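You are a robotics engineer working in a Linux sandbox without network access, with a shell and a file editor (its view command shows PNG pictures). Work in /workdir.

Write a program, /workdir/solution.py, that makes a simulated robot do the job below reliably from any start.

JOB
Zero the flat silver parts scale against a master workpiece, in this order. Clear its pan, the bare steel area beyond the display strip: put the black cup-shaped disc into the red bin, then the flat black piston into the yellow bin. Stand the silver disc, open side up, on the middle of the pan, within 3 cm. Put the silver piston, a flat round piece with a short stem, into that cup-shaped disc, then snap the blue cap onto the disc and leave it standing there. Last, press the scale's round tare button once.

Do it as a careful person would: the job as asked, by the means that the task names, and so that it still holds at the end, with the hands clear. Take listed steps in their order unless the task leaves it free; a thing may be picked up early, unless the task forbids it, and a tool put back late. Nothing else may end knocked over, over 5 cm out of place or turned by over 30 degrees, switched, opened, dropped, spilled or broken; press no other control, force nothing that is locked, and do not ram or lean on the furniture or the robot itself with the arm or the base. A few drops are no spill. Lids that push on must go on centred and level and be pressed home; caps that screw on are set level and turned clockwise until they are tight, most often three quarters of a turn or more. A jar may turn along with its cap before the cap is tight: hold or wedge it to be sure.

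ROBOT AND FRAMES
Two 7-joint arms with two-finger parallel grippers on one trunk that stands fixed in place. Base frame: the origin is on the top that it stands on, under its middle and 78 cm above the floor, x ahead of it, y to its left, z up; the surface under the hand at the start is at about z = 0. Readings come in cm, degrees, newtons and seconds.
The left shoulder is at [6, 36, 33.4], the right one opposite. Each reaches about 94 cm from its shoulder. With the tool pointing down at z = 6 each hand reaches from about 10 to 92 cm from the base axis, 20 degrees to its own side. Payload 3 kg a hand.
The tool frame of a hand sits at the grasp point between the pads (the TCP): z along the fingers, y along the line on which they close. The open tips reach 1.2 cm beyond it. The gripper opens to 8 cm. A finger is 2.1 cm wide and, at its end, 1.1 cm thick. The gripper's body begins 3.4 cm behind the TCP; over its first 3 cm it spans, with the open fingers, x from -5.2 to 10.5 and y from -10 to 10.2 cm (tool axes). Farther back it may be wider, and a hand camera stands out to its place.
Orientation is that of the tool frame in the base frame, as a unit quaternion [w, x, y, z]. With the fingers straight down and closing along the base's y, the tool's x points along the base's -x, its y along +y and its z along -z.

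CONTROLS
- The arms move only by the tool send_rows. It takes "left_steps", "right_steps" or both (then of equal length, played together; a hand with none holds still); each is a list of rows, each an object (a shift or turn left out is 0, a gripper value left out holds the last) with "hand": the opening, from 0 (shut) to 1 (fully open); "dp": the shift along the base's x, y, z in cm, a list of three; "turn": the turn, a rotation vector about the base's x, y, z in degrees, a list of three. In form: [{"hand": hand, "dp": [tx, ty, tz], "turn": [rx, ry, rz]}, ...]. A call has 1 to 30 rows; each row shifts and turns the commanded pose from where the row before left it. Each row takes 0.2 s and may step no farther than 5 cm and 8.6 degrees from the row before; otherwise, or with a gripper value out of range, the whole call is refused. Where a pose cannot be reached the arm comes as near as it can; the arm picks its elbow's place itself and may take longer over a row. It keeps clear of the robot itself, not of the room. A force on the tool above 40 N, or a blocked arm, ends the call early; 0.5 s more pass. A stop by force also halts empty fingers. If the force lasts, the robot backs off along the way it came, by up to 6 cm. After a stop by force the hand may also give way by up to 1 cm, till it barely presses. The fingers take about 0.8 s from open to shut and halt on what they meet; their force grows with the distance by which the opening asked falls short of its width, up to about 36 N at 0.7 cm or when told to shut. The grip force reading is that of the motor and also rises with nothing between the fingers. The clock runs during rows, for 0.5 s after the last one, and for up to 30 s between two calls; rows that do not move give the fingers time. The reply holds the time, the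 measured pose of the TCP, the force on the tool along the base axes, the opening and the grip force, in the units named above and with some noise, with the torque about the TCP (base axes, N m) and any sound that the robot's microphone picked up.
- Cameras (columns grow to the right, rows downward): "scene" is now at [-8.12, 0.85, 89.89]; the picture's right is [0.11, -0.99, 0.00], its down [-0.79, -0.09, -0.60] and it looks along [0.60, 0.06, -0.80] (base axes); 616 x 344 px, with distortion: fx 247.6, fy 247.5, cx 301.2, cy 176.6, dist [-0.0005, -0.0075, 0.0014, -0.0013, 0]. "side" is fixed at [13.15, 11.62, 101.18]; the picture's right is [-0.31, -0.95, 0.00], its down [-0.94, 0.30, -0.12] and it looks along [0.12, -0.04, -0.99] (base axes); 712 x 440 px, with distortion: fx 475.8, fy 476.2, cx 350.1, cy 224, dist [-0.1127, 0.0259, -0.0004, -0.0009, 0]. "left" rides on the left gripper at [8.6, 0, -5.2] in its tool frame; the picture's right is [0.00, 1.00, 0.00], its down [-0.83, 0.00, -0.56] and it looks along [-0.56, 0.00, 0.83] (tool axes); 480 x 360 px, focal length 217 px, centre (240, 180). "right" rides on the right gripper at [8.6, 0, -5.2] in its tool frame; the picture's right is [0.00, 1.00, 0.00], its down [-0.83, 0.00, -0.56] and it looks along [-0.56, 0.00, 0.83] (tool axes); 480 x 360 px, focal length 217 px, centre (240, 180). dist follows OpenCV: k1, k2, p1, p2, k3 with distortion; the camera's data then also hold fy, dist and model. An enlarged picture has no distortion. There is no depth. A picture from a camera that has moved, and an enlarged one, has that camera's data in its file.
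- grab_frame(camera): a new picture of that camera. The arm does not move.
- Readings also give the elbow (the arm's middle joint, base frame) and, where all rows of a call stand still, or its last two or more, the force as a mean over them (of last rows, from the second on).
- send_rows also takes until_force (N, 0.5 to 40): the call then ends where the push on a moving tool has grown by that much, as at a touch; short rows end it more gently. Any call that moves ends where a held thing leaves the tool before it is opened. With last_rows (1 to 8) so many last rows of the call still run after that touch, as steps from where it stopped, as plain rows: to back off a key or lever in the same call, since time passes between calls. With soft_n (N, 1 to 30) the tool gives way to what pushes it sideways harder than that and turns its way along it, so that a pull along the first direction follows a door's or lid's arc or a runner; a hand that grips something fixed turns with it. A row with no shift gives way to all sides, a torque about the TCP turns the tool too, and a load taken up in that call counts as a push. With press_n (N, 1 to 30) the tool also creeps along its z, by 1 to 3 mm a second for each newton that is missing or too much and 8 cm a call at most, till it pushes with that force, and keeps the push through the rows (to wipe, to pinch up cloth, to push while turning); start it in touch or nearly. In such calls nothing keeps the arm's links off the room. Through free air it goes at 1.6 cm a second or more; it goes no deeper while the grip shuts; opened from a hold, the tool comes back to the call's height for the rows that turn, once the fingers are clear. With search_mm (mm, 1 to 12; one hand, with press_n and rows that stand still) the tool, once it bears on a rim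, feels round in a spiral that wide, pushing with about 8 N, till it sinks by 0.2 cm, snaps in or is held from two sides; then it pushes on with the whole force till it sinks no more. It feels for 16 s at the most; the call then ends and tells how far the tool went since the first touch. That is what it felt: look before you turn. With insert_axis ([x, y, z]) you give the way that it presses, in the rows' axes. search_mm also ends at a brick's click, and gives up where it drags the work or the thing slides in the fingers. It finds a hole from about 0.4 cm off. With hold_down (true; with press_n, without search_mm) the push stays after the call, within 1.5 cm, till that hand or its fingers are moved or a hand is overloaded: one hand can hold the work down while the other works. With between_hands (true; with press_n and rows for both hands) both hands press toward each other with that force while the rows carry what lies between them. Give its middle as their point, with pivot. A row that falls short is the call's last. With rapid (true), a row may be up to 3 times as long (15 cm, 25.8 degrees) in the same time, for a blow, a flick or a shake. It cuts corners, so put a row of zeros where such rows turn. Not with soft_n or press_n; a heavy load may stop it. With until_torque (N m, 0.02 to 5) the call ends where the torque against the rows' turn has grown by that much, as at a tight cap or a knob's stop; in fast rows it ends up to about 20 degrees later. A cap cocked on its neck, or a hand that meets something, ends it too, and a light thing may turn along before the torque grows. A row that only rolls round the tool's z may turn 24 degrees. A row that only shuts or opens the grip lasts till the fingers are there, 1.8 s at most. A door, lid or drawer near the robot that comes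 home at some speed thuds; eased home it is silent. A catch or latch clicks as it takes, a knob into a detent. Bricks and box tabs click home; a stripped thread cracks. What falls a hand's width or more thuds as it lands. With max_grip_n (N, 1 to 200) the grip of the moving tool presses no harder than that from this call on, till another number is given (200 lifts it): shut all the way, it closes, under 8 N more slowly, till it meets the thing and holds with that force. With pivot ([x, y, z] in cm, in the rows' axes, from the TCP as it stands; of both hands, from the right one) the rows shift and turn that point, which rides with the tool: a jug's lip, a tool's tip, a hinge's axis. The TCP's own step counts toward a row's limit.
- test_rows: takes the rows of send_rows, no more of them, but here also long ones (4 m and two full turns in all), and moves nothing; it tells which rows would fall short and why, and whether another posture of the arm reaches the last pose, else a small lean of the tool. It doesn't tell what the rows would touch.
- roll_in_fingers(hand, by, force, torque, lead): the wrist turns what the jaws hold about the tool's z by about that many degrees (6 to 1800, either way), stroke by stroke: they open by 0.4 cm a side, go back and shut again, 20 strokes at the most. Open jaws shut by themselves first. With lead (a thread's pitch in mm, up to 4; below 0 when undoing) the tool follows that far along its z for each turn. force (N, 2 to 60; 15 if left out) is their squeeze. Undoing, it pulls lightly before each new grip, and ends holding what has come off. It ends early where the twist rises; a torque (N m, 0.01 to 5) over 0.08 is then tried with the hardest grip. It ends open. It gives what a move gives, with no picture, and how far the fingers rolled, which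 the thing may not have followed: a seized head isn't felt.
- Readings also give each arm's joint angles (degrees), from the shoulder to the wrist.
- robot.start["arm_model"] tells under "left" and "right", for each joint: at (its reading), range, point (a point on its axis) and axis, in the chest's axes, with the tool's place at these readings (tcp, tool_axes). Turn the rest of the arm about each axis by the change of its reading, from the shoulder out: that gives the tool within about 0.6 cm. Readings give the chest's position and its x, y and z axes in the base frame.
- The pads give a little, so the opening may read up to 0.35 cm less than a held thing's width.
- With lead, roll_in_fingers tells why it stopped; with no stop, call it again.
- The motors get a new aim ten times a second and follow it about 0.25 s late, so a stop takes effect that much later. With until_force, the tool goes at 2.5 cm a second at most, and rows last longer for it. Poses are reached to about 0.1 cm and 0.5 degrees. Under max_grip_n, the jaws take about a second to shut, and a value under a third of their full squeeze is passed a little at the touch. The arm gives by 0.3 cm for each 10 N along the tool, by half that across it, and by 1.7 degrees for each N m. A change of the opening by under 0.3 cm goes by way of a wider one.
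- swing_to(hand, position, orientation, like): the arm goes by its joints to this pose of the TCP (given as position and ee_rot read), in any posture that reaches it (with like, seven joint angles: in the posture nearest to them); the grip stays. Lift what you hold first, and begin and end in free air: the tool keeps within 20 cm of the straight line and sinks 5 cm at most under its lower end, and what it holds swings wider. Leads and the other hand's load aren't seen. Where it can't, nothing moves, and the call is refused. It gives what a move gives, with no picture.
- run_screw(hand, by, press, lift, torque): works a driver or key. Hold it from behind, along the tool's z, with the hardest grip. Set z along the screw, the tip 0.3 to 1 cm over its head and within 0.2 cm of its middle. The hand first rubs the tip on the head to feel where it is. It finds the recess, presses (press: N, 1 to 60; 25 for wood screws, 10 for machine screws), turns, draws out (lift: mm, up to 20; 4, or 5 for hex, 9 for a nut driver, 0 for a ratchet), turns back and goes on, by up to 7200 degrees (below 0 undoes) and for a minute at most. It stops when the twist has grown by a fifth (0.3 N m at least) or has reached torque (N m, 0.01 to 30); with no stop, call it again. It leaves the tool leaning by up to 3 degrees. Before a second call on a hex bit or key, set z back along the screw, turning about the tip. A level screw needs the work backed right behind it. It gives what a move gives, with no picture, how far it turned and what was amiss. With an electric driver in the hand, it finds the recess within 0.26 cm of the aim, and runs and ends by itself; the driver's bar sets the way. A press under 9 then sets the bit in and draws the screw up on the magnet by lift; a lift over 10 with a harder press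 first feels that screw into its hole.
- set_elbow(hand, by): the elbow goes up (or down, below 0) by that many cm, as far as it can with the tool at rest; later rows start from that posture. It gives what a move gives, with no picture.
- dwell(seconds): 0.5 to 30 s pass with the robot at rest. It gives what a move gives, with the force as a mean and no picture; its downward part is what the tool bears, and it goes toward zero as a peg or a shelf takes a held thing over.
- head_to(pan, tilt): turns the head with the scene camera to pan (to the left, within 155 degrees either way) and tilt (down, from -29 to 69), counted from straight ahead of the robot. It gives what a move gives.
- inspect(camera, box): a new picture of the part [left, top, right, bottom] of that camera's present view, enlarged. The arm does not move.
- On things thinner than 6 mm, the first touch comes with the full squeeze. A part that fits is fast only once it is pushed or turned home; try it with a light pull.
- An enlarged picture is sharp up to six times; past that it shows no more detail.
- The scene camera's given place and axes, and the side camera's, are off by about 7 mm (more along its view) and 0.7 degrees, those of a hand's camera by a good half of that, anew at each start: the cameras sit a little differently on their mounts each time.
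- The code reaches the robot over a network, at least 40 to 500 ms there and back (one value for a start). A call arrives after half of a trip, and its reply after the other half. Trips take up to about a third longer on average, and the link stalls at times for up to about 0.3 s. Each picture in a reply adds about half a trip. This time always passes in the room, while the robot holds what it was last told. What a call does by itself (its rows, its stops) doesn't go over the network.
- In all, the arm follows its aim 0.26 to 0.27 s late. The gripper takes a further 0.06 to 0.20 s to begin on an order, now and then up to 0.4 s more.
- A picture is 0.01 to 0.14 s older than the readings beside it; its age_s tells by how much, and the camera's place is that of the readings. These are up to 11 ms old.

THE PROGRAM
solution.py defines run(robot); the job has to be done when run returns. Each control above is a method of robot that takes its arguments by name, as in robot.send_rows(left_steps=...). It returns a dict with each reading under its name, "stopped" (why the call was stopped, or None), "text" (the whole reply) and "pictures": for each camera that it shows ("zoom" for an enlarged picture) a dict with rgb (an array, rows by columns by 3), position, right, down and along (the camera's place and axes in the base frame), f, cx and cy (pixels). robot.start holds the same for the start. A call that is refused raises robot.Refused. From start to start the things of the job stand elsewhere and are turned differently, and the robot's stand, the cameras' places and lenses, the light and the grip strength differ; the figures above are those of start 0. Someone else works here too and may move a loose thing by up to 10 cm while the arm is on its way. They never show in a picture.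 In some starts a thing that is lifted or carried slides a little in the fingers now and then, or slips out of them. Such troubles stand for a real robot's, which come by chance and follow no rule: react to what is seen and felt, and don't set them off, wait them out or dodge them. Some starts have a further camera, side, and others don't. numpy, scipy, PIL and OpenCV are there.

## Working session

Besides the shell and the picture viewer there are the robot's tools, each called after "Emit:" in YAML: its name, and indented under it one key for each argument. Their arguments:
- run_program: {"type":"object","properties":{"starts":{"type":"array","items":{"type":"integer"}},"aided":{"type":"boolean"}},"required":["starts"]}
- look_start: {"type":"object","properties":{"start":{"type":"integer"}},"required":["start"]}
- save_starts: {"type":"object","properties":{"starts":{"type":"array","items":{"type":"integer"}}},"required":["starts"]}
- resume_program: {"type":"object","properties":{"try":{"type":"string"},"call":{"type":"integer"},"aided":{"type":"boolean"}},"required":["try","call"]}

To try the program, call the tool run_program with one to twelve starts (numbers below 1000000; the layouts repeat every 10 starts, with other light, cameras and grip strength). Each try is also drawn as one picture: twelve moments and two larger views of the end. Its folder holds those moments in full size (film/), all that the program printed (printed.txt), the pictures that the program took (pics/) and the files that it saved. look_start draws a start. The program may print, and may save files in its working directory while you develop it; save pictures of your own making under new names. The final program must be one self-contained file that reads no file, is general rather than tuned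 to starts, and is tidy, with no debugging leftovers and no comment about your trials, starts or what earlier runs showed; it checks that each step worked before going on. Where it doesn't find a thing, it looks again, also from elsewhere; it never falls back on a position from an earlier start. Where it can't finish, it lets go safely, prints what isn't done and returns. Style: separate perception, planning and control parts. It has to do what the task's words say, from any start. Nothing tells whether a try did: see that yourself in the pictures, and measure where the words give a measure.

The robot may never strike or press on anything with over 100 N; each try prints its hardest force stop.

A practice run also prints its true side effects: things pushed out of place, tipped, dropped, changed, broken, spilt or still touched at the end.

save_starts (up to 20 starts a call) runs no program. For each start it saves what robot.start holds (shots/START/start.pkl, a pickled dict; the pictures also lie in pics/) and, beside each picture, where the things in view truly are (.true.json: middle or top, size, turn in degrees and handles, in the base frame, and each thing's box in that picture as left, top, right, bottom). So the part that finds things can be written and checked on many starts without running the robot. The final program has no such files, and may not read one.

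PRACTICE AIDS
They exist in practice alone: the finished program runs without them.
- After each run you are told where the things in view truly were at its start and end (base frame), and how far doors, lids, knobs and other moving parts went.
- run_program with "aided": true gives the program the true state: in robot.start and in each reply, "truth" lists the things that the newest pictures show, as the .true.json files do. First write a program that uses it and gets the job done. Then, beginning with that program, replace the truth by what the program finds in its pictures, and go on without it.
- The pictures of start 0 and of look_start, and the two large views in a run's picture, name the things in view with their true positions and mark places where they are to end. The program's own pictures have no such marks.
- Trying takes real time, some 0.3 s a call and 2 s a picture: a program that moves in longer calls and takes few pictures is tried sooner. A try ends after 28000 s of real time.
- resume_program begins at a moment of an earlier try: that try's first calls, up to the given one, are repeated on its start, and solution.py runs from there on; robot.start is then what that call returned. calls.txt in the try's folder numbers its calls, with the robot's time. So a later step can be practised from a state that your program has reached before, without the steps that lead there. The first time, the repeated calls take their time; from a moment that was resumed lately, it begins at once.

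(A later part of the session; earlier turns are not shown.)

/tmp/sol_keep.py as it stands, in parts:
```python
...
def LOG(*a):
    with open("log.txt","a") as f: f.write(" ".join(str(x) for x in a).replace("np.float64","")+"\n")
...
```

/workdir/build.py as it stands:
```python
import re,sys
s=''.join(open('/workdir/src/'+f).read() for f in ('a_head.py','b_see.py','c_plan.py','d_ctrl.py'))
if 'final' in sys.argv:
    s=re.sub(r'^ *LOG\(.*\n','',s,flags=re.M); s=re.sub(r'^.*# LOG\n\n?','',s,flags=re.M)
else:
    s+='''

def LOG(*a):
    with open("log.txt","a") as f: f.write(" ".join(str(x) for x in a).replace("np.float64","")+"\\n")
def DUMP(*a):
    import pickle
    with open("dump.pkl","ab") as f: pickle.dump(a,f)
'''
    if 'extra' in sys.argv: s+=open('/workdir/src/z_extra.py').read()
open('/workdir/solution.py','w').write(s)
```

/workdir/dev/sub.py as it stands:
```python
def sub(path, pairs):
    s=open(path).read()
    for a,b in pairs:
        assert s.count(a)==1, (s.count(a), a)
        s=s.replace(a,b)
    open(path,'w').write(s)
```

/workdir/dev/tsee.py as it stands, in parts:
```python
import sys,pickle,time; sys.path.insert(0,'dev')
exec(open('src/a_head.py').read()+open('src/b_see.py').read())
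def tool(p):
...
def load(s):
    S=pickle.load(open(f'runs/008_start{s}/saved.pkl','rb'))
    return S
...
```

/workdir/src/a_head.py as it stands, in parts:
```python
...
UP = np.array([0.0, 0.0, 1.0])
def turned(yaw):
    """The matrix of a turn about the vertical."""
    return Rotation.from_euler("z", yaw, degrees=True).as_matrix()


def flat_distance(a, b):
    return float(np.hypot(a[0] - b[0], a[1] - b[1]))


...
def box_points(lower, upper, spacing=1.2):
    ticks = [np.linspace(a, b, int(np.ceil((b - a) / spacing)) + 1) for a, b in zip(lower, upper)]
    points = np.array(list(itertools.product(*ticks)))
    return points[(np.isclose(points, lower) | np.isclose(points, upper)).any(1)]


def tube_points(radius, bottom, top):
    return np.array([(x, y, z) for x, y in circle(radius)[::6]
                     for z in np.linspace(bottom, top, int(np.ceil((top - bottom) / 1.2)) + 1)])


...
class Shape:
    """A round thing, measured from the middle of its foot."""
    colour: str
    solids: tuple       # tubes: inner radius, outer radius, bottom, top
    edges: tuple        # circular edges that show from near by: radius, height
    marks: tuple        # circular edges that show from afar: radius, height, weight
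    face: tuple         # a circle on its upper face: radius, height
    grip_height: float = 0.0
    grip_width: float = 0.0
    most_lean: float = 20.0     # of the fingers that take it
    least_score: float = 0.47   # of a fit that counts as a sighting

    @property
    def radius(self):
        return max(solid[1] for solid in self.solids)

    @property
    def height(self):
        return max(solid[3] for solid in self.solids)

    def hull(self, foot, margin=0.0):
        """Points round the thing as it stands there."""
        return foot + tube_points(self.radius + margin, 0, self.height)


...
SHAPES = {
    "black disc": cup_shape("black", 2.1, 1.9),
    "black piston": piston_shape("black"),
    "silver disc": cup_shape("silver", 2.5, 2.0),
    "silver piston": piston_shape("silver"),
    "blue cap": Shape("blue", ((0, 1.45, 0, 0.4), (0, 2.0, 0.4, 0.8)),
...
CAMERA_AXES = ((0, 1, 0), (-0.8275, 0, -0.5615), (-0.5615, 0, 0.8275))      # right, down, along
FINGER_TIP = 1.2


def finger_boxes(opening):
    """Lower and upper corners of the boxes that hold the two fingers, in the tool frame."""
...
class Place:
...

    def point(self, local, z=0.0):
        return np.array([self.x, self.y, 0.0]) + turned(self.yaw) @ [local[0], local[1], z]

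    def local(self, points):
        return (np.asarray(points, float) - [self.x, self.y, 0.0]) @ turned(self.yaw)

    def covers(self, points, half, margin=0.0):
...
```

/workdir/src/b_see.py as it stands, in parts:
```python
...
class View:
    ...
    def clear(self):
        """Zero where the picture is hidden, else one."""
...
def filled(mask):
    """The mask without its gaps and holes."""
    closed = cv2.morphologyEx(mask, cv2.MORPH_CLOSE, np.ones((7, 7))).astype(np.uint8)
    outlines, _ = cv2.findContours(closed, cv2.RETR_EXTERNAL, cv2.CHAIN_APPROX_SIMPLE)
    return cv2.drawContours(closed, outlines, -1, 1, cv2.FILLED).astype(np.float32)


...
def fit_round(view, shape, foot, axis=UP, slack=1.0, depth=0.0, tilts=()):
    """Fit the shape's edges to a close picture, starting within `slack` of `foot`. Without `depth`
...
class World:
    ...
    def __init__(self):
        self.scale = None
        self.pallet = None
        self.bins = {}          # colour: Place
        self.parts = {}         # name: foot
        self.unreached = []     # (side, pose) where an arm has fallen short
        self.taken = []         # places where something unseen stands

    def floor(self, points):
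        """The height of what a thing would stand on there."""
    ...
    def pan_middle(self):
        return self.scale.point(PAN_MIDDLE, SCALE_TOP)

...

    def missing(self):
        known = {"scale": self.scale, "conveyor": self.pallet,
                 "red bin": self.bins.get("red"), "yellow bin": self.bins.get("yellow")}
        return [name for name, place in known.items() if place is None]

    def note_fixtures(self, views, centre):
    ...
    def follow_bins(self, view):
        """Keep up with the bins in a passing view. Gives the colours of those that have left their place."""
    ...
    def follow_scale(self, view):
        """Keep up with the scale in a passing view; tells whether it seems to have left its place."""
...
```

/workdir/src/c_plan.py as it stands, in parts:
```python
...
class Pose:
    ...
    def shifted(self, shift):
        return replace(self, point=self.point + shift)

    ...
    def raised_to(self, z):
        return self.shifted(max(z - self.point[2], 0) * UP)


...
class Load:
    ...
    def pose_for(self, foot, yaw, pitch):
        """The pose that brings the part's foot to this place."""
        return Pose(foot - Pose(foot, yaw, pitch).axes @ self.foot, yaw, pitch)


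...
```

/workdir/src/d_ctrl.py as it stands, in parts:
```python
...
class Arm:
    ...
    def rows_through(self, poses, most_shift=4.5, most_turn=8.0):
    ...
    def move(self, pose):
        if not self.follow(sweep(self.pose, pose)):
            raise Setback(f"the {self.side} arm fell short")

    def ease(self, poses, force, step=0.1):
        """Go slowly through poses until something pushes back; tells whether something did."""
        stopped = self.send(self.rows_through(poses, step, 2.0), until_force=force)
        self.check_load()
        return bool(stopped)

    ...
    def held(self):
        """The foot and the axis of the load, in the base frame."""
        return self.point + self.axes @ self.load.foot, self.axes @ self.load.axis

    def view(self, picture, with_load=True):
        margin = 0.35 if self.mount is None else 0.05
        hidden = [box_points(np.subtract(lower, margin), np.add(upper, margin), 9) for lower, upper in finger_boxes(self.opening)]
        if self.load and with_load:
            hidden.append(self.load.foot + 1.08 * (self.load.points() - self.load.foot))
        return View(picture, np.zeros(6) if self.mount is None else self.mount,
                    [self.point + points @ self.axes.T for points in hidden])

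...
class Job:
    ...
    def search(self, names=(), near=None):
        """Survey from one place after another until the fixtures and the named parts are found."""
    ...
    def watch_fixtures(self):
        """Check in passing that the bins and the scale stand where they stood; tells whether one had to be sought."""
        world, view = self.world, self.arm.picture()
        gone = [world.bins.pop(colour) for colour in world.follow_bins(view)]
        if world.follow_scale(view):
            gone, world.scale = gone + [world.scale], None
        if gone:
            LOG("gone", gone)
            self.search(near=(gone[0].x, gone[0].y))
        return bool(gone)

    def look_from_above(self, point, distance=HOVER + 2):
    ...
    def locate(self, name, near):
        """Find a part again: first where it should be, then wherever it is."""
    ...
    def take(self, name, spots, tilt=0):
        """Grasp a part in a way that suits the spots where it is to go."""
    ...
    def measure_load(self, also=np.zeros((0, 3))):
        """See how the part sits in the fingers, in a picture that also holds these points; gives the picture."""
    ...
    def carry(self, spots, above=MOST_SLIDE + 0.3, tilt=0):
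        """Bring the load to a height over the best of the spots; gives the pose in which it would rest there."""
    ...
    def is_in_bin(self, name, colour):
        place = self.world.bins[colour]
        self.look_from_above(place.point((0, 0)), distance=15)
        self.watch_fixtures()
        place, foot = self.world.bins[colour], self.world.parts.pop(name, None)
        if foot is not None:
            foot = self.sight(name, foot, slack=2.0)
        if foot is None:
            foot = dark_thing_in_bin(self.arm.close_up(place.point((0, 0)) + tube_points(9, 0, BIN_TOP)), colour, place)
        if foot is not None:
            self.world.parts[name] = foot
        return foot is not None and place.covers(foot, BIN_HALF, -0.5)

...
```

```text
truly, parts that move: parts scale tare button slides from 0 (shut) to 2 (open) mm: -0 at the start, -0 to -0 on the way, -0 at the end; emergency stop slides from 0 (shut) to 8 (open) mm: 0 at the start, 0 to 0 on the way, 0 at the end; conveyor stop button slides from 0 (shut) to 4 (open) mm: -0 at the start, -0 to -0 on the way, -0 at the end; conveyor start button slides from 0 (shut) to 4 (open) mm: -0 at the start, -0 to -0 on the way, -0 at the end; belt speed dial turns from -45 (shut) to 45 (open) degrees: 0 at the start, 0 to 0 on the way, 0 at the end; main switch turns from 0 (shut) to 90 (open) degrees: 90 at the start, 90 to 90 on the way, 90 at the end; pallet gate slides from 0 (shut) to 24 (open) mm: 0 at the start, 0 to 0 on the way, 0 at the end; destination switch turns from -45 (shut) to 45 (open) degrees: -45 at the start, -45 to -45 on the way, -45 at the end
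Done.

start 57: the program ran to its end; ended at 446 s after 243 calls; force stops 0; side effects: none; picture: runs/028_start57/film.png
truly, at the start (base frame, cm): disc middle [40.8, 1.3, 2.9], turned -11.0 degrees; rejects bin middle [38.3, 28.0, 2.5], turned 21.0 degrees; piston middle [37.0, 6.8, 2.6], turned -168.0 degrees; pistons bin middle [47.9, -24.4, 2.5], turned 166.0 degrees; disc middle [34.9, 14.4, 1.3], turned 76.0 degrees; parts scale pan top [36.7, 1.1, 1.8], turned -90.0 degrees; piston middle [47.3, 9.6, 0.8], turned 2.0 degrees; parts scale tare button middle [28.7, -4.1, 1.9], slid to -0.0 (shut 0.0, open 0.2); emergency stop middle [49.0, 39.9, 8.1], slid to 0.0 (shut 0.0, open 0.8); disc middle [56.4, 11.1, 16.1], turned 0.0 degrees; pallet plate middle [59.5, 4.8, 13.0], turned 0.0 degrees; conveyor stop button middle [43.2, 39.9, 6.0], slid to -0.0 (shut 0.0, open 0.4); conveyor start button middle [43.2, 43.8, 6.0], slid to -0.0 (shut 0.0, open 0.4); belt speed dial middle [44.1, 48.5, 6.4], turned to 0.0 degrees (shut -45.0, open 45.0); cap middle [45.4, -11.0, 0.4], turned 0.0 degrees; main switch middle [49.6, 55.3, 6.4], turned to 90.0 degrees (shut 0.0, open 90.0)
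truly, at the end (base frame, cm): disc middle [41.1, 27.2, 1.4], turned 18.0 degrees; rejects bin middle [38.3, 28.0, 2.5], turned 21.0 degrees; piston middle [47.8, -24.6, 1.1], turned -170.0 degrees; pistons bin middle [47.9, -24.4, 2.5], turned 166.0 degrees; disc middle [36.2, -0.8, 3.1], turned 79.0 degrees; parts scale pan top [36.7, 1.1, 1.8], turned -90.0 degrees; piston middle [36.2, -0.8, 3.1], turned 7.0 degrees; parts scale tare button middle [28.7, -4.1, 1.9], slid to -0.0 (shut 0.0, open 0.2); pallet gate middle [47.1, 65.0, 13.5], slid to 0.0 (shut 0.0, open 2.4); press lever middle [43.5, 90.5, 32.0], turned to -0.0 degrees (shut 0.0, open 90.0); destination switch middle [44.3, 55.3, 6.4], turned to -45.0 degrees (shut -45.0, open 45.0); belt speed dial middle [44.1, 48.5, 6.4], turned to 0.0 degrees (shut -45.0, open 45.0); main switch middle [49.6, 55.3, 6.4], turned to 90.0 degrees (shut 0.0, open 90.0); conveyor start button middle [43.2, 43.8, 6.0], slid to -0.0 (shut 0.0, open 0.4); emergency stop middle [49.0, 39.9, 8.1], slid to 0.0 (shut 0.0, open 0.8); conveyor stop button middle [43.2, 39.9, 6.0], slid to -0.0 (shut 0.0, open 0.4)
truly, parts that move: parts scale tare button slides from 0 (shut) to 2 (open) mm: -0 at the start, -0 to -0 on the way, -0 at the end; emergency stop slides from 0 (shut) to 8 (open) mm: 0 at the start, 0 to 0 on the way, 0 at the end; conveyor stop button slides from 0 (shut) to 4 (open) mm: -0 at the start, -0 to -0 on the way, -0 at the end; conveyor start button slides from 0 (shut) to 4 (open) mm: -0 at the start, -0 to -0 on the way, -0 at the end; belt speed dial turns from -45 (shut) to 45 (open) degrees: 0 at the start, 0 to 0 on the way, 0 at the end; main switch turns from 0 (shut) to 90 (open) degrees: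 90 at the start, 90 to 90 on the way, 90 at the end; destination switch turns from -45 (shut) to 45 (open) degrees: -45 at the start, -45 to -45 on the way, -45 at the end; pallet gate slides from 0 (shut) to 24 (open) mm: 0 at the start, 0 to 0 on the way, 0 at the end
Setback: the black disc slipped out of the fingers.
Setback: the silver disc was no longer under the fingers.
Setback: the blue cap does not go into the silver disc.
Done.

start 59: the program ran to its end; ended at 504 s after 245 calls; force stops 0; side effects: none; picture: runs/028_start59/film.png
truly, at the start (base frame, cm): disc middle [30.7, -10.6, 2.9], turned 72.0 degrees; rejects bin middle [32.4, 23.5, 2.5], turned 101.0 degrees; piston middle [29.7, -3.0, 2.6], turned 47.0 degrees; pistons bin middle [37.8, -38.9, 2.5], turned -180.0 degrees; disc middle [29.2, 9.7, 1.3], turned -141.0 degrees; parts scale pan top [28.3, -7.9, 1.8], turned -90.0 degrees; piston middle [44.6, 0.3, 0.8], turned -21.0 degrees; parts scale tare button middle [20.3, -13.1, 1.9], slid to -0.0 (shut 0.0, open 0.2); disc middle [51.4, 6.1, 16.1], turned 0.0 degrees; pallet plate middle [54.5, -0.2, 13.0], turned 0.0 degrees; emergency stop middle [44.0, 34.9, 8.1], slid to 0.0 (shut 0.0, open 0.8); cap middle [37.0, -19.9, 0.4], turned 0.0 degrees; conveyor stop button middle [38.2, 34.9, 6.0], slid to -0.0 (shut 0.0, open 0.4)
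truly, at the end (base frame, cm): disc middle [32.3, 23.2, 1.4], turned 51.0 degrees; rejects bin middle [32.4, 23.5, 2.5], turned 101.0 degrees; piston middle [39.9, -38.7, 1.1], turned -5.0 degrees; pistons bin middle [37.8, -38.9, 2.5], turned -180.0 degrees; disc middle [29.1, -8.1, 3.1], turned -170.0 degrees; parts scale pan top [28.3, -7.9, 1.8], turned -90.0 degrees; piston middle [29.1, -8.1, 3.1], turned -53.0 degrees; parts scale tare button middle [20.3, -13.1, 1.9], slid to -0.0 (shut 0.0, open 0.2); pallet gate middle [42.1, 60.0, 13.5], slid to 0.0 (shut 0.0, open 2.4); destination switch middle [39.3, 50.3, 6.4], turned to -45.0 degrees (shut -45.0, open 45.0); main switch middle [44.6, 50.3, 6.4], turned to 90.0 degrees (shut 0.0, open 90.0); belt speed dial middle [39.1, 43.5, 6.4], turned to 0.0 degrees (shut -45.0, open 45.0); conveyor start button middle [38.2, 38.8, 6.0], slid to -0.0 (shut 0.0, open 0.4); emergency stop middle [44.0, 34.9, 8.1], slid to 0.0 (shut 0.0, open 0.8); measure button middle [28.6, 71.0, 2.7], slid to -0.0 (shut 0.0, open 0.4); conveyor stop button middle [38.2, 34.9, 6.0], slid to -0.0 (shut 0.0, open 0.4)
truly, parts that move: parts scale tare button slides from 0 (shut) to 2 (open) mm: -0 at the start, -0 to -0 on the way, -0 at the end; emergency stop slides from 0 (shut) to 8 (open) mm: 0 at the start, 0 to 0 on the way, 0 at the end; conveyor stop button slides from 0 (shut) to 4 (open) mm: -0 at the start, -0 to -0 on the way, -0 at the end; pallet gate slides from 0 (shut) to 24 (open) mm: 0 at the start, 0 to 0 on the way, 0 at the end; destination switch turns from -45 (shut) to 45 (open) degrees: -45 at the start, -45 to -45 on the way, -45 at the end; main switch turns from 0 (shut) to 90 (open) degrees: 90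 at the start, 90 to 90 on the way, 90 at the end; belt speed dial turns from -45 (shut) to 45 (open) degrees: 0 at the start, 0 to 0 on the way, 0 at the end; conveyor start button slides from 0 (shut) to 4 (open) mm: -0 at the start, -0 to -0 on the way, -0 at the end
Setback: the silver disc slipped out of the fingers.
Setback: the silver disc slipped out of the fingers.
Done.

start 60: the program ran to its end; ended at 382 s after 196 calls; force stops 0; side effects: none; picture: runs/028_start60/film.png
truly, at the start (base frame, cm): disc middle [30.8, 6.7, 2.9], turned -151.0 degrees; rejects bin middle [39.5, 31.0, 2.5], turned -84.0 degrees; piston middle [36.3, 13.3, 2.6], turned -117.0 degrees; pistons bin middle [49.5, -13.6, 2.5], turned 88.0 degrees; disc middle [25.3, 22.3, 1.3], turned 169.0 degrees; parts scale pan top [33.3, 10.2, 1.8], turned -90.0 degrees; piston middle [48.0, 10.4, 0.8], turned -123.0 degrees; parts scale tare button middle [25.3, 5.0, 1.9], slid to -0.0 (shut 0.0, open 0.2); emergency stop middle [49.0, 44.9, 8.1], slid to 0.0 (shut 0.0, open 0.8); pallet plate middle [59.5, 9.8, 13.0], turned 0.0 degrees; conveyor stop button middle [43.2, 44.9, 6.0], slid to -0.0 (shut 0.0, open 0.4); conveyor start button middle [43.2, 48.8, 6.0], slid to -0.0 (shut 0.0, open 0.4); disc middle [56.4, 16.1, 16.1], turned 0.0 degrees; belt speed dial middle [44.1, 53.5, 6.4], turned to 0.0 degrees (shut -45.0, open 45.0); main switch middle [49.6, 60.3, 6.4], turned to 90.0 degrees (shut 0.0, open 90.0); destination switch middle [44.3, 60.3, 6.4], turned to -45.0 degrees (shut -45.0, open 45.0)
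truly, at the end (base frame, cm): disc middle [39.4, 30.4, 1.4], turned 180.0 degrees; rejects bin middle [39.5, 31.0, 2.5], turned -84.0 degrees; piston middle [49.4, -13.5, 1.1], turned -124.0 degrees; pistons bin middle [49.5, -13.6, 2.5], turned 88.0 degrees; disc middle [34.0, 9.7, 3.1], turned 173.0 degrees; parts scale pan top [33.3, 10.2, 1.8], turned -90.0 degrees; piston middle [34.0, 9.7, 3.1], turned -122.0 degrees; parts scale tare button middle [25.3, 5.0, 1.9], slid to -0.0 (shut 0.0, open 0.2); pallet gate middle [47.1, 70.0, 13.5], slid to 0.0 (shut 0.0, open 2.4); belt speed dial middle [44.1, 53.5, 6.4], turned to 0.0 degrees (shut -45.0, open 45.0); destination switch middle [44.3, 60.3, 6.4], turned to -45.0 degrees (shut -45.0, open 45.0); conveyor start button middle [43.2, 48.8, 6.0], slid to -0.0 (shut 0.0, open 0.4); main switch middle [49.6, 60.3, 6.4], turned to 90.0 degrees (shut 0.0, open 90.0); emergency stop middle [49.0, 44.9, 8.1], slid to 0.0 (shut 0.0, open 0.8); conveyor stop button middle [43.2, 44.9, 6.0], slid to -0.0 (shut 0.0, open 0.4); press lever middle [43.5, 95.5, 32.0], turned to -0.0 degrees (shut 0.0, open 90.0)
truly, parts that move: parts scale tare button slides from 0 (shut) to 2 (open) mm: -0 at the start, -0 to -0 on the way, -0 at the end; emergency stop slides from 0 (shut) to 8 (open) mm: 0 at the start, 0 to 0 on the way, 0 at the end; conveyor stop button slides from 0 (shut) to 4 (open) mm: -0 at the start, -0 to -0 on the way, -0 at the end; conveyor start button slides from 0 (shut) to 4 (open) mm: -0 at the start, -0 to -0 on the way, -0 at the end; belt speed dial turns from -45 (shut) to 45 (open) degrees: 0 at the start, 0 to 0 on the way, 0 at the end; main switch turns from 0 (shut) to 90 (open) degrees: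 90 at the start, 90 to 90 on the way, 90 at the end; destination switch turns from -45 (shut) to 45 (open) degrees: -45 at the start, -45 to -45 on the way, -45 at the end; pallet gate slides from 0 (shut) to 24 (open) mm: 0 at the start, 0 to 0 on the way, 0 at the end
Setback: the black piston slipped out of the fingers.
Done.

start 61: the program ran to its end; ended at 414 s after 206 calls; force stops 0; side effects: none; picture: runs/028_start61/film.png
truly, at the start (base frame, cm): disc middle [26.0, -6.3, 2.9], turned 133.0 degrees; rejects bin middle [30.3, 30.7, 2.5], turned 11.0 degrees; piston middle [30.8, 4.4, 2.6], turned 67.0 degrees; pistons bin middle [35.9, -24.0, 2.5], turned -4.0 degrees; disc middle [24.5, 16.5, 1.3], turned -167.0 degrees; parts scale pan top [28.3, -0.5, 1.8], turned -90.0 degrees; piston middle [39.4, 4.1, 0.8], turned -43.0 degrees; parts scale tare button middle [20.3, -5.7, 1.9], slid to -0.0 (shut 0.0, open 0.2); disc middle [51.4, 16.1, 16.1], turned 0.0 degrees; pallet plate middle [54.5, 9.8, 13.0], turned 0.0 degrees; emergency stop middle [44.0, 44.9, 8.1], slid to 0.0 (shut 0.0, open 0.8); conveyor stop button middle [38.2, 44.9, 6.0], slid to -0.0 (shut 0.0, open 0.4); conveyor start button middle [38.2, 48.8, 6.0], slid to -0.0 (shut 0.0, open 0.4); belt speed dial middle [39.1, 53.5, 6.4], turned to 0.0 degrees (shut -45.0, open 45.0); cap middle [37.0, -12.5, 0.4], turned 0.0 degrees; main switch middle [44.6, 60.3, 6.4], turned to 90.0 degrees (shut 0.0, open 90.0)
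truly, at the end (base frame, cm): disc middle [30.6, 31.2, 1.4], turned 172.0 degrees; rejects bin middle [30.3, 30.7, 2.5], turned 11.0 degrees; piston middle [36.0, -23.9, 1.1], turned 57.0 degrees; pistons bin middle [35.9, -24.0, 2.5], turned -4.0 degrees; disc middle [27.8, -1.0, 3.1], turned -161.0 degrees; parts scale pan top [28.3, -0.5, 1.8], turned -90.0 degrees; piston middle [27.8, -1.0, 3.1], turned -42.0 degrees; parts scale tare button middle [20.3, -5.7, 1.9], slid to -0.0 (shut 0.0, open 0.2); pallet gate middle [42.1, 70.0, 13.5], slid to 0.0 (shut 0.0, open 2.4); belt speed dial middle [39.1, 53.5, 6.4], turned to 0.0 degrees (shut -45.0, open 45.0); destination switch middle [39.3, 60.3, 6.4], turned to -45.0 degrees (shut -45.0, open 45.0); conveyor start button middle [38.2, 48.8, 6.0], slid to -0.0 (shut 0.0, open 0.4); main switch middle [44.6, 60.3, 6.4], turned to 90.0 degrees (shut 0.0, open 90.0); emergency stop middle [44.0, 44.9, 8.1], slid to 0.0 (shut 0.0, open 0.8); conveyor stop button middle [38.2, 44.9, 6.0], slid to -0.0 (shut 0.0, open 0.4); press lever middle [38.5, 95.5, 32.0], turned to -0.0 degrees (shut 0.0, open 90.0)
truly, parts that move: parts scale tare button slides from 0 (shut) to 2 (open) mm: -0 at the start, -0 to -0 on the way, -0 at the end; emergency stop slides from 0 (shut) to 8 (open) mm: 0 at the start, 0 to 0 on the way, 0 at the end; conveyor stop button slides from 0 (shut) to 4 (open) mm: -0 at the start, -0 to -0 on the way, -0 at the end; conveyor start button slides from 0 (shut) to 4 (open) mm: -0 at the start, -0 to -0 on the way, -0 at the end; belt speed dial turns from -45 (shut) to 45 (open) degrees: 0 at the start, 0 to 0 on the way, 0 at the end; main switch turns from 0 (shut) to 90 (open) degrees: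 90 at the start, 90 to 90 on the way, 90 at the end; destination switch turns from -45 (shut) to 45 (open) degrees: -45 at the start, -45 to -45 on the way, -45 at the end; pallet gate slides from 0 (shut) to 24 (open) mm: 0 at the start, 0 to 0 on the way, 0 at the end
Done.

start 62: the program ran to its end; ended at 453 s after 213 calls; force stops 0; side effects: none; picture: runs/028_start62/film.png
truly, at the start (base frame, cm): disc middle [26.4, -9.1, 2.9], turned 82.0 degrees; rejects bin middle [28.5, 18.9, 2.5], turned -75.0 degrees; piston middle [24.3, -2.6, 2.6], turned -93.0 degrees; pistons bin middle [39.5, -29.2, 2.5], turned 172.0 degrees; disc middle [15.5, 9.5, 1.3], turned 166.0 degrees; parts scale pan top [23.3, -4.8, 1.8], turned -90.0 degrees; piston middle [35.5, -1.4, 0.8], turned -10.0 degrees; parts scale tare button middle [15.3, -10.0, 1.9], slid to -0.0 (shut 0.0, open 0.2); disc middle [46.4, 11.1, 16.1], turned 0.0 degrees; pallet plate middle [49.5, 4.8, 13.0], turned 0.0 degrees; emergency stop middle [39.0, 39.9, 8.1], slid to 0.0 (shut 0.0, open 0.8); cap middle [32.0, -16.8, 0.4], turned 0.0 degrees; conveyor stop button middle [33.2, 39.9, 6.0], slid to -0.0 (shut 0.0, open 0.4); conveyor start button middle [33.2, 43.8, 6.0], slid to -0.0 (shut 0.0, open 0.4)
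truly, at the end (base frame, cm): disc middle [28.5, 19.2, 1.4], turned 60.0 degrees; rejects bin middle [28.5, 18.9, 2.5], turned -75.0 degrees; piston middle [41.6, -30.1, 1.1], turned -104.0 degrees; pistons bin middle [39.5, -29.2, 2.5], turned 172.0 degrees; disc middle [24.2, -3.9, 3.1], turned 168.0 degrees; parts scale pan top [23.3, -4.8, 1.8], turned -90.0 degrees; piston middle [24.2, -3.9, 3.1], turned 31.0 degrees; parts scale tare button middle [15.3, -10.0, 1.9], slid to -0.0 (shut 0.0, open 0.2); pallet gate middle [37.1, 65.0, 13.5], slid to 0.0 (shut 0.0, open 2.4); destination switch middle [34.3, 55.3, 6.4], turned to -45.0 degrees (shut -45.0, open 45.0); main switch middle [39.6, 55.3, 6.4], turned to 90.0 degrees (shut 0.0, open 90.0); belt speed dial middle [34.1, 48.5, 6.4], turned to 0.0 degrees (shut -45.0, open 45.0); emergency stop middle [39.0, 39.9, 8.1], slid to 0.0 (shut 0.0, open 0.8); conveyor start button middle [33.2, 43.8, 6.0], slid to -0.0 (shut 0.0, open 0.4); conveyor stop button middle [33.2, 39.9, 6.0], slid to -0.0 (shut 0.0, open 0.4); measure button middle [23.6, 76.0, 2.7], slid to -0.0 (shut 0.0, open 0.4)
truly, parts that move: parts scale tare button slides from 0 (shut) to 2 (open) mm: -0 at the start, -0 to -0 on the way, -0 at the end; emergency stop slides from 0 (shut) to 8 (open) mm: 0 at the start, 0 to 0 on the way, 0 at the end; conveyor stop button slides from 0 (shut) to 4 (open) mm: -0 at the start, -0 to -0 on the way, -0 at the end; conveyor start button slides from 0 (shut) to 4 (open) mm: -0 at the start, -0 to -0 on the way, -0 at the end; pallet gate slides from 0 (shut) to 24 (open) mm: 0 at the start, 0 to 0 on the way, 0 at the end; destination switch turns from -45 (shut) to 45 (open) degrees: -45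 at the start, -45 to -45 on the way, -45 at the end; main switch turns from 0 (shut) to 90 (open) degrees: 90 at the start, 90 to 90 on the way, 90 at the end; belt speed dial turns from -45 (shut) to 45 (open) degrees: 0 at the start, 0 to 0 on the way, 0 at the end
Done.
```

```bash
cd /workdir && python build.py final && cp solution.py dev/final_028.py && python build.py; grep -v '^J' runs/028_start55/log.txt | cut -c1-200 | sed -n 12,70p
```

```text
survey ((25.942325822255242), (0.5991072737666514), 24) (26.2,-2.6,0) (54.0,5.0,0) {'red': (28.9,23.9,209), 'yellow': (36.6,-34.1,-7)} {'blue cap': [36.5, -14.4, 0.0], 'black disc': [31.4, -7.8, 1.8],
SETBACK the black piston was not where it had been seen [25.92  0.62 24.09] 63.6
plan black disc right Pose(point=array([31.40824112, -7.81216571,  3.7       ]), yaw=(50.0), pitch=0)
calibrated black disc right [-0.31  0.2  -0.69] [-0.28  0.26 -0.14] [0.07 0.1  0.1  0.23 0.06 0.11 0.09]
follow red (26.2,25.5,113) 0.6 0.03
scale (26.4,-2.9,-1) 0.64 (26.3,-2.9,-1) 0.65
sight black disc [31.41 -7.81  1.8 ] -> [31.75 -8.21  1.82] 0.7
sight black disc [31.76 -8.2   1.8 ] -> [31.75 -8.18  1.78] 0.66
gripped black disc 3.87 [-0.03  0.06 -0.05]
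follow red (29.0,24.2,208) 0.97 0.0
scale (1.2,-28.1,2) 0.0 (29.1,9.2,16) 0.05
bin pose Pose(point=array([28.92825243, 23.92801352,  2.14981873]), yaw=(120.0), pitch=(-0.18221502661368505)) right
set down [-0.09  0.09 -0.01]
follow red (29.1,24.2,208) 1.0 0.0
scale (26.5,-2.7,1) 0.0 (28.2,9.0,22) 0.05
sight black disc [28.85 24.    0.3 ] -> [28.77 24.03  0.29] 0.68
plan black piston left Pose(point=array([23.16014476, -7.29238038,  3.77      ]), yaw=(-70.0), pitch=0)
calibrated blue cap left [-0.48  0.4  -0.43] [0.56 0.07 0.01] [0.13 0.05 0.11 0.06 0.1  0.06 0.12]
follow yellow (34.6,-37.1,84) 0.21 0.27
scale (26.4,-2.9,0) 0.53 (26.4,-2.9,0) 0.53
gone [(36.6,-34.1,-7)]
survey ((36.57038966049383), (-34.07363468792872), 24) (26.4,-2.9,0) (54.0,5.0,0) {'red': (29.1,24.2,208), 'yellow': (37.1,-34.7,353)} {'blue cap': [36.5, -14.4, 0.0], 'silver disc': [13.9, 10.1, 0.0]
plan black piston left Pose(point=array([23.16014476, -7.29238038,  3.77      ]), yaw=(-70.0), pitch=0)
follow yellow (36.8,-36.3,292) 0.24 0.36
scale (26.3,-2.7,0) 0.55 (26.3,-2.7,0) 0.54
gone [(37.1,-34.7,353)]
survey ((37.09570657331756), (-34.735524956134206), 24) (26.3,-2.7,0) (54.0,5.0,0) {'red': (29.1,24.2,208), 'yellow': (37.0,-34.7,353)} {'blue cap': [36.5, -14.4, 0.0], 'silver disc': [13.9, 10.1, 0.0
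plan black piston left Pose(point=array([23.16014476, -7.29238038,  3.77      ]), yaw=(-70.0), pitch=0)
follow yellow (32.7,-36.9,89) 0.24 0.3
scale (26.3,-2.7,0) 0.55 (26.3,-2.7,0) 0.55
gone [(37.0,-34.7,353)]
survey ((37.03102195891738), (-34.70542379152857), 24) (26.3,-2.7,0) (54.0,5.0,0) {'red': (29.1,24.2,208), 'yellow': (37.0,-34.7,354)} {'blue cap': [36.5, -14.4, 0.0], 'silver disc': [13.9, 10.1, 0.0]
plan black piston left Pose(point=array([23.16014476, -7.29238038,  3.77      ]), yaw=(-70.0), pitch=0)
follow yellow (37.3,-34.8,-6) 0.14 0.31
scale (26.3,-2.7,0) 0.55 (26.3,-2.7,0) 0.55
gone [(37.0,-34.7,354)]
survey ((37.04315551720511), (-34.724260765482654), 24) (26.3,-2.7,0) (54.0,5.0,0) {'red': (29.1,24.2,208), 'yellow': (37.1,-34.7,353)} {'blue cap': [36.5, -14.4, 0.0], 'silver disc': [13.9, 10.1, 0.0
plan black piston left Pose(point=array([23.16014476, -7.29238038,  3.77      ]), yaw=(-70.0), pitch=0)
follow yellow (37.3,-34.8,-7) 0.14 0.29
scale (26.3,-2.7,0) 0.54 (26.3,-2.7,0) 0.55
gone [(37.1,-34.7,353)]
survey ((37.06805102085623), (-34.70474618346033), 24) (26.3,-2.7,0) (54.0,5.0,0) {'red': (29.1,24.2,208), 'yellow': (37.1,-34.7,353)} {'blue cap': [36.5, -14.4, 0.0], 'silver disc': [13.9, 10.1, 0.0]
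plan black piston left Pose(point=array([23.16014476, -7.29238038,  3.77      ]), yaw=(-70.0), pitch=0)
follow yellow (34.6,-37.0,264) 0.26 0.24
scale (26.3,-2.7,0) 0.54 (26.3,-2.7,0) 0.55
gone [(37.1,-34.7,353)]
survey ((37.0726276983906), (-34.72449784111713), 24) (26.3,-2.7,0) (54.0,5.0,0) {'red': (29.1,24.2,208), 'yellow': (37.1,-34.8,353)} {'blue cap': [36.5, -14.4, 0.0], 'silver disc': [13.9, 10.1, 0.0],
SETBACK could not get at the black piston [ 37.05 -26.7   23.95] 381.1
plan black piston left Pose(point=array([23.16014476, -7.29238038,  3.77      ]), yaw=(-70.0), pitch=0)
follow yellow (34.4,-37.1,83) 0.25 0.3
scale (26.3,-2.7,0) 0.53 (26.3,-2.7,0) 0.54
gone [(37.1,-34.8,353)]
survey ((37.080551139687344), (-34.755873708265526), 24) (26.3,-2.7,0) (54.0,5.0,0) {'red': (29.1,24.2,208), 'yellow': (37.1,-34.7,353)} {'blue cap': [36.5, -14.4, 0.0], 'silver disc': [13.9, 10.1, 0.
plan black piston left Pose(point=array([23.16014476, -7.29238038,  3.77      ]), yaw=(-70.0), pitch=0)
follow yellow (34.4,-37.0,83) 0.23 0.32
scale (26.3,-2.7,0) 0.54 (26.3,-2.7,0) 0.54
gone [(37.1,-34.7,353)]
survey ((37.06432304318609), (-34.74425655406022), 24) (26.3,-2.7,0) (54.0,5.0,0) {'red': (29.1,24.2,208), 'yellow': (37.1,-34.7,353)} {'blue cap': [36.5, -14.4, 0.0], 'silver disc': [13.9, 10.1, 0.0]
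plan black piston left Pose(point=array([23.16014476, -7.29238038,  3.77      ]), yaw=(-70.0), pitch=0)
```

```bash
cd /workdir && grep -v '^J' runs/028_start54/log.txt | cut -c1-200 | awk '/plan silver disc/{c++} c>=1' | head -40; echo; grep -E "^(entry|SETBACK|TEST|no way|UNWIND|poked|pressed|seated|cup|load blue|on disc)" runs/028_start57/log.txt | cut -c1-150
```

```text
plan silver disc right Pose(point=array([16.89341111, 17.8107917 ,  2.        ]), yaw=(110.0), pitch=0)
follow red (32.3,23.0,195) 0.32 0.22
scale (21.4,5.3,0) 0.23 (21.4,5.3,0) 0.23
gone [(32.4,23.0,195)]
survey ((32.392581199808625), (22.981771452491497), 24) (21.4,5.4,0) (49.0,4.8,0) {'yellow': (38.4,-29.0,337), 'red': (32.3,22.9,196)} {'blue cap': [32.2, -6.5, 0.0], 'silver disc': [16.9, 17.8, 0.0],
plan silver disc right Pose(point=array([16.89341111, 17.8107917 ,  2.        ]), yaw=(110.0), pitch=0)
follow red (32.3,23.0,195) 0.31 0.23
scale (21.4,5.4,0) 0.23 (21.4,5.4,0) 0.23
gone [(32.3,22.9,196)]
survey ((32.266262854931455), (22.90974922645158), 24) (21.4,5.4,0) (49.0,4.8,0) {'yellow': (38.4,-29.0,337), 'red': (32.3,22.9,195)} {'blue cap': [32.2, -6.5, 0.0], 'silver disc': [16.9, 17.8, 0.0], 
plan silver disc right Pose(point=array([16.89341111, 17.8107917 ,  2.        ]), yaw=(110.0), pitch=0)
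follow red (32.3,23.0,194) 0.29 0.23
scale (21.4,5.4,0) 0.23 (21.4,5.4,0) 0.23
gone [(32.3,22.9,195)]
survey ((32.28313839402071), (22.923733792798046), 24) (21.4,5.4,0) (49.0,4.8,0) {'yellow': (38.4,-29.0,337), 'red': (32.3,22.9,195)} {'blue cap': [32.2, -6.5, 0.0], 'silver disc': [16.9, 17.8, 0.0], 
plan silver disc right Pose(point=array([16.89341111, 17.8107917 ,  2.        ]), yaw=(110.0), pitch=0)
follow red (32.3,23.0,195) 0.27 0.25
scale (21.4,5.4,0) 0.23 (21.4,5.4,0) 0.23
gone [(32.3,22.9,195)]
survey ((32.30905926126006), (22.85897939404846), 24) (21.5,5.5,0) (49.0,4.8,0) {'yellow': (38.4,-29.0,337), 'red': (32.3,22.9,195)} {'blue cap': [32.2, -6.5, 0.0], 'silver disc': [16.9, 17.8, 0.0], '
plan silver disc right Pose(point=array([16.89341111, 17.8107917 ,  2.        ]), yaw=(110.0), pitch=0)
follow red (32.3,23.0,195) 0.34 0.21
scale (21.4,5.4,0) 0.24 (21.4,5.4,0) 0.24
gone [(32.3,22.9,195)]
TEST right Pose(point=array([32.28833526, 22.92614137, 24.        ]), yaw=(0.0), pitch=(-15.0)) right hand would fall short: row 12, 13, 14, 15, 16, 17, 18, 19, 20, 21, 22, 23, 24, 25, 26, 27, 28, 29,
survey ((32.28833525521405), (22.926141372563563), 24) (21.4,5.5,0) (49.0,4.8,0) {'yellow': (38.4,-29.0,337), 'red': (32.3,22.9,195)} {'blue cap': [32.2, -6.5, 0.0], 'silver disc': [16.9, 17.8, 0.0], 
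plan silver disc right Pose(point=array([16.89341111, 17.8107917 ,  2.        ]), yaw=(110.0), pitch=0)
follow red (32.3,22.9,194) 0.28 0.25
scale (21.3,5.4,0) 0.24 (21.3,5.4,0) 0.24
gone [(32.3,22.9,195)]
survey ((32.32459827097777), (22.900889568218847), 24) (21.4,5.5,0) (49.0,4.8,0) {'yellow': (38.4,-29.0,337), 'red': (32.3,23.0,196)} {'blue cap': [32.2, -6.5, 0.0], 'silver disc': [16.9, 17.8, 0.0], 
SETBACK could not get at the silver disc [32.21 22.75 24.11] 331.7
plan silver disc right Pose(point=array([16.89341111, 17.8107917 ,  2.        ]), yaw=(110.0), pitch=0)
follow red (32.3,23.0,195) 0.28 0.24
scale (21.3,5.4,0) 0.23 (21.3,5.4,0) 0.23
gone [(32.3,23.0,196)]
survey ((32.28640460224248), (22.95338323828399), 24) (21.4,5.5,0) (49.0,4.8,0) {'yellow': (38.4,-29.0,337), 'red': (32.3,22.9,195)} {'blue cap': [32.2, -6.5, 0.0], 'silver disc': [16.9, 17.8, 0.0], '
plan silver disc right Pose(point=array([16.89341111, 17.8107917 ,  2.        ]), yaw=(110.0), pitch=0)
follow red (32.3,23.0,195) 0.34 0.21
scale (21.3,5.4,0) 0.23 (21.3,5.4,0) 0.23

SETBACK the black disc slipped out of the fingers [38.51 28.02  7.56] 105.5
SETBACK the silver disc was no longer under the fingers [34.9  14.4   9.08] 171.6
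cup [ 0.024  0.013 -0.   ] 0.55
entry silver piston -20 [ 0.42  0.11 -0.64] None
seated [0.   0.01 0.  ] 0.66
load blue cap [-0.01  0.08 -0.07] 0.8 0.68
cup [-0.015  0.013 -0.   ] 0.55
entry blue cap 10 [-0.1  -0.42 -0.1 ] stopped in row 21 
load blue cap [-0.03  0.01  0.02] 0.3 0.69
cup [-0.131 -0.399  0.   ] 0.57
entry blue cap 10 [0.2  0.6  0.02] stopped in row 8 (
load blue cap [-0.02  0.01  0.  ] 0.5 0.7
cup [-0.01   0.023  0.   ] 0.58
entry blue cap 10 [-0.09 -0.18 -0.11] stopped in row 21 
load blue cap [ 0.02 -0.05  0.01] 0.4 0.69
cup [-0.062 -0.229  0.   ] 0.58
entry blue cap 10 [-0.2  -0.54 -0.14] stopped in row 22 
load blue cap [-0.01  0.04  0.01] 0.3 0.69
cup [-0.187 -0.535  0.   ] 0.58
entry blue cap 10 [-0.14 -0.35 -0.15] stopped in row 22 
load blue cap [-0.03 -0.02  0.03] 0.4 0.68
cup [-0.152 -0.298  0.   ] 0.6
entry blue cap 10 [-0.06 -0.38 -0.16] stopped in row 23 
SETBACK the blue cap does not go into the silver disc [36.51 -0.5   6.72] 346.4
load blue cap [-0.06  0.07 -0.03] 0.7 0.63
cup [-0.073 -0.319  0.   ] 0.6
entry blue cap 10 [-0.35 -0.41 -0.38] stopped in row 22 
on disc blue cap [-0.01 -0.09 -0.39] 0.7 0.72
pressed 16 [-0.04  0.15 -0.01] [0.8, 0.7, 1.9] ['heard: snap']
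on disc blue cap [ 0.06  0.04 -0.34] 0.6 0.72
```

```bash
cd /workdir && ls runs/028_start55/pics | sed -n 55,90p | tr '\n' ' '; ls runs/028_start54/pics | grep png | sed -n 40,70p | tr '\n' ' '; cat dev/mont.py
```

```text
065_zoom.json 065_zoom.png 069_zoom.json 069_zoom.png 072_zoom.json 072_zoom.png 076_zoom.json 076_zoom.png 081_right.json 081_right.png 082_zoom.json 082_zoom.png 085_zoom.json 085_zoom.png 092_right.json 092_right.png 101_right.json 101_right.png 102_zoom.json 102_zoom.png 113_zoom.json 113_zoom.png 116_zoom.json 116_zoom.png 120_zoom.json 120_zoom.png 123_zoom.json 123_zoom.png 127_zoom.json 127_zoom.png 130_zoom.json 130_zoom.png 134_zoom.json 134_zoom.png 139_left.json 139_left.png 139_right.png 144_right.png 150_right.png 155_right.png 161_right.png 165_right.png 171_right.png 175_right.png 181_right.png 185_right.png 191_right.png 195_right.png 201_right.png 205_right.png 211_right.png 216_right.png 222_right.png 226_right.png 232_right.png 236_right.png 241_right.png 246_right.png 251_right.png 255_right.png 261_right.png 266_right.png 272_right.png 276_right.png 281_right.png 286_right.png 291_right.png import sys
from PIL import Image, ImageDraw
out=sys.argv[1]; cols=int(sys.argv[2]); fs=sys.argv[3:]
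ims=[Image.open(f).convert('RGB') for f in fs]
w=min(max(i.size[0] for i in ims),1900//cols); h=int(w*max(i.size[1]/i.size[0] for i in ims))
M=Image.new('RGB',(w*cols,h*((len(ims)+cols-1)//cols)))
for k,(i,f) in enumerate(zip(ims,fs)):
    i=i.resize((w,int(w*i.size[1]/i.size[0])),Image.LANCZOS); ImageDraw.Draw(i).text((3,3),f[-32:],fill=(255,255,0)); M.paste(i,((k%cols)*w,(k//cols)*h))
M.save(out)
```

```bash
cd /workdir && python dev/mont.py /tmp/m.png 2 runs/028_start55/pics/139_left.png runs/028_start54/pics/139_right.png
```

```text
(no output)
```

View /tmp/m.png

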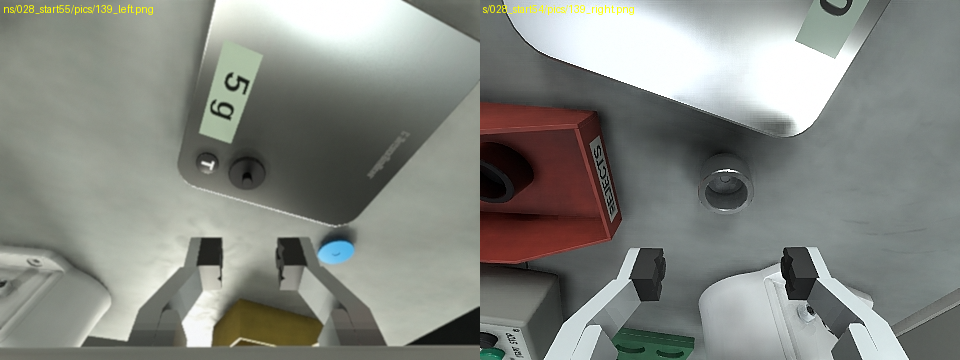

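```bash
cd /workdir && python - <<'EOF'
exec(open('/workdir/dev/sub.py').read())
sub('src/a_head.py', [
('''FINGER_TIP = 1.2
''','''FINGER_TIP = 1.2
PALM = ((-3.2, -10.2, -3.5), (3.2, 10.2, -3.4))
'''),
])
sub('src/b_see.py', [
('''    """The mask without its gaps and holes."""
''','''    """The mask without its gaps, holes and bays."""
'''),
('''    return cv2.drawContours(closed, outlines, -1, 1, cv2.FILLED).astype(np.float32)
''','''    for outline in outlines:
        cv2.fillConvexPoly(closed, cv2.convexHull(outline), 1)
    return closed.astype(np.float32)
'''),
('''        self.taken = []         # places where something unseen stands
''','''        self.taken = []         # places where something unseen stands
        self.misleading = []    # camera places from which a fixture wrongly seemed to have moved
'''),
('''    def missing(self):
        known = {"scale": self.scale, "conveyor": self.pallet,
                 "red bin": self.bins.get("red"), "yellow bin": self.bins.get("yellow")}
        return [name for name, place in known.items() if place is None]
''','''    def fixtures(self):
        return {"scale": self.scale, "conveyor": self.pallet,
                "red bin": self.bins.get("red"), "yellow bin": self.bins.get("yellow")}

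    def missing(self):
        return [name for name, place in self.fixtures().items() if place is None]
'''),
])
sub('src/d_ctrl.py', [
('''        hidden = [box_points(np.subtract(lower, margin), np.add(upper, margin), 9) for lower, upper in finger_boxes(self.opening)]
''','''        hidden = [box_points(np.subtract(lower, margin), np.add(upper, margin), 9)
                  for lower, upper in (PALM, *finger_boxes(self.opening))]
'''),
('''        gone = [world.bins.pop(colour) for colour in world.follow_bins(view)]
        if world.follow_scale(view):
            gone, world.scale = gone + [world.scale], None
        if gone:
            LOG("gone", gone)
            self.search(near=(gone[0].x, gone[0].y))
        return bool(gone)
''','''        if any(np.linalg.norm(view.origin - place) < 3 for place in world.misleading):
            return False
        before = world.fixtures()
        for colour in world.follow_bins(view):
            del world.bins[colour]
        if world.follow_scale(view):
            world.scale = None
        gone = world.missing()
        if gone:
            LOG("gone", gone)
            self.search(near=before[gone[0]].middle)
            if all(flat_distance(before[name].middle, world.fixtures()[name].middle) < 1.5 for name in gone):
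                world.misleading.append(view.origin)
        return bool(gone)
'''),
])
sub('src/a_head.py', [
('''    def point(self, local, z=0.0):
        return np.array([self.x, self.y, 0.0]) + turned(self.yaw) @ [local[0], local[1], z]

    def local(self, points):
        return (np.asarray(points, float) - [self.x, self.y, 0.0]) @ turned(self.yaw)
''','''    @property
    def middle(self):
        return np.array([self.x, self.y, 0.0])

    def point(self, local, z=0.0):
        return self.middle + turned(self.yaw) @ [local[0], local[1], z]

    def local(self, points):
        return (points - self.middle) @ turned(self.yaw)
'''),
])
import re
for f in ('src/b_see.py','src/c_plan.py','src/d_ctrl.py'):
    s=open(f).read()
    s=s.replace('.point((0, 0))','.middle')
    s=re.sub(r'\((\w+(?:\.\w+)?)\.x, \1\.y\)',r'\1.middle',s)
    s=re.sub(r'\[(\w+)\.x, \1\.y, 0\]',r'\1.middle',s)
    open(f,'w').write(s)
EOF
grep -n "\.middle" src/b_see.py src/d_ctrl.py | cut -c1-170; grep -n "plan blue cap" runs/028_start57/log.txt | head -1; grep -c . runs/028_start57/calls.txt; awk '$2>255 && $2<300' runs/028_start57/calls.txt | tr '\n' ';'
```

```text
src/b_see.py:126:        centre, reach, yaws = place.middle, 0.6, place.yaw + np.arange(-3, 3.5)
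src/b_see.py:169:    pixels = view.project(corners @ turned(place.yaw).T + place.middle)
src/b_see.py:195:    grid = Grid(place.middle, 9, 0.1)
src/b_see.py:363:    points = grid.points(SCALE_TOP)[::-1, ::-1] @ turned(scale.yaw).T + scale.middle
src/b_see.py:436:            grid = Grid(old.middle, 9, 0.4)
src/b_see.py:439:                place, share = find_bin(view, colour, old.middle, 21)
src/b_see.py:441:                if share > 0.9 and flat_distance(view.origin, place.middle) < view.origin[2]:
src/b_see.py:450:        there, score_there = find_scale([view], old.middle, 0.6, [old.yaw])
src/b_see.py:451:        _, score = find_scale([view], old.middle, 12, old.yaw + np.arange(-24, 25, 4))
src/b_see.py:460:        pan, found = Grid(self.scale.middle, 12, 0.1), []
src/d_ctrl.py:288:            self.search(near=before[gone[0]].middle)
src/d_ctrl.py:289:            if all(flat_distance(before[name].middle, world.fixtures()[name].middle) < 1.5 for name in gone):
src/d_ctrl.py:482:        self.look_from_above(place.middle, distance=15)
src/d_ctrl.py:488:            foot = dark_thing_in_bin(self.arm.close_up(place.middle + tube_points(9, 0, BIN_TOP)), colour, place)
src/d_ctrl.py:503:            planned = world.bins[colour].middle
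src/d_ctrl.py:505:            if not self.watch_fixtures() and flat_distance(planned, world.bins[colour].middle) < 1.0:
141:plan blue cap right Pose(point=array([ 45.51585295, -11.37013501,   1.55      ]), yaw=(70.0), pitch=0)
243
142 255.7 s send_rows;143 255.9 s inspect;144 256.5 s grab_frame;145 257.3 s inspect;146 259.6 s send_rows;147 259.8 s test_rows;148 264.3 s send_rows;149 264.4 s grab_frame;150 265.3 s inspect;151 268.2 s send_rows;152 268.4 s inspect;153 270.9 s send_rows;154 272.9 s send_rows;155 273.1 s test_rows;156 278.8 s send_rows;157 279.0 s inspect;158 282.4 s send_rows;159 287.3 s send_rows;160 288.8 s send_rows;161 289.0 s test_rows;162 290.8 s send_rows;163 291.0 s inspect;164 294.1 s send_rows;165 296.5 s send_rows;166 297.9 s send_rows;167 298.2 s test_rows;
```

```bash
cd /workdir && cat > src/z_extra.py <<'EOF'

def cap_way(load, mouth, yaw, lean, knots):
    radius, toward = 1.5, -np.sign(lean) * turned(yaw)[:, 0]
    def pose(ahead, below, share):
        angle=lean*share
        cos, sin = np.cos(np.radians(angle)), abs(np.sin(np.radians(angle)))
        foot = mouth + (ahead - radius * cos) * toward + (radius * sin - below) * UP
        return load.pose_for(foot, yaw, load.upright_pitch + angle)
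    return [pose(0.9, -0.6, 1)]+[pose(*k) for k in knots]
V={0:(10,[(0.9,.16,1),(1.75,.16,1),(2.0,.16,0),(2.0,.38,0)]),
   1:(10,[(0.9,.16,1),(1.75,.18,1),(1.9,.26,0.8),(2.2,.3,0),(2.3,.38,0)]),
   2:(15,[(0.9,.16,1),(1.75,.18,1),(1.9,.26,0.6),(2.2,.3,0),(2.3,.38,0)])}
def run(robot):
    robot.start["pictures"]=robot.grab_frame(camera="right")["pictures"]
    job=Job(robot); arm=job.arm; world=job.world; disc=SHAPES["silver disc"]
    arm.move(arm.pose.raised_to(28))
    job.search(["blue cap"])
    world.parts["silver disc"]=world.pan_middle()
    job.locate("silver disc", world.pan_middle())
    def spots(): return [(0.0, world.parts["silver disc"] + disc.height * UP)]
    depth=0.32
    for k in range(10):
      for mode in V:
       try:
        if not arm.load: job.take("blue cap", spots)
        pose, cup = job.carry(spots()), world.parts["silver disc"]
        picture = job.measure_load(also=cup + tube_points(2.6, 2, 2.5))
        seen = fit_round(arm.view(picture), disc, cup, slack=1.0)
        world.parts["silver disc"], mouth = seen.foot, seen.foot + disc.height * UP
        sign = -np.sign((world.pan_middle()-mouth)@turned(pose.yaw)[:,0])
        lean = V[mode][0]*sign
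        way = cap_way(arm.load, mouth, pose.yaw, lean, V[mode][1])
        arm.move(way[0]); n=len(arm.rows_through(way,0.14,2.0)); arm.ease(way, 3.5, step=0.14)
        foot = arm.held()[0]
        print(mode, lean, ((foot-mouth)@turned(pose.yaw)).round(2), arm.readings["stopped"] and arm.readings["stopped"][15:18],n, round(arm.pose.pitch-arm.load.upright_pitch,1), round(arm.load.upright_pitch,1), arm.sounds); arm.sounds.clear()
        world.parts["silver disc"] = np.r_[arm.held()[0][:2], cup[2]]
        arm.move(arm.pose.shifted(1.2 * UP))
       except Setback as e: print(e); return
EOF
python build.py extra
```

```text
(no output)
```

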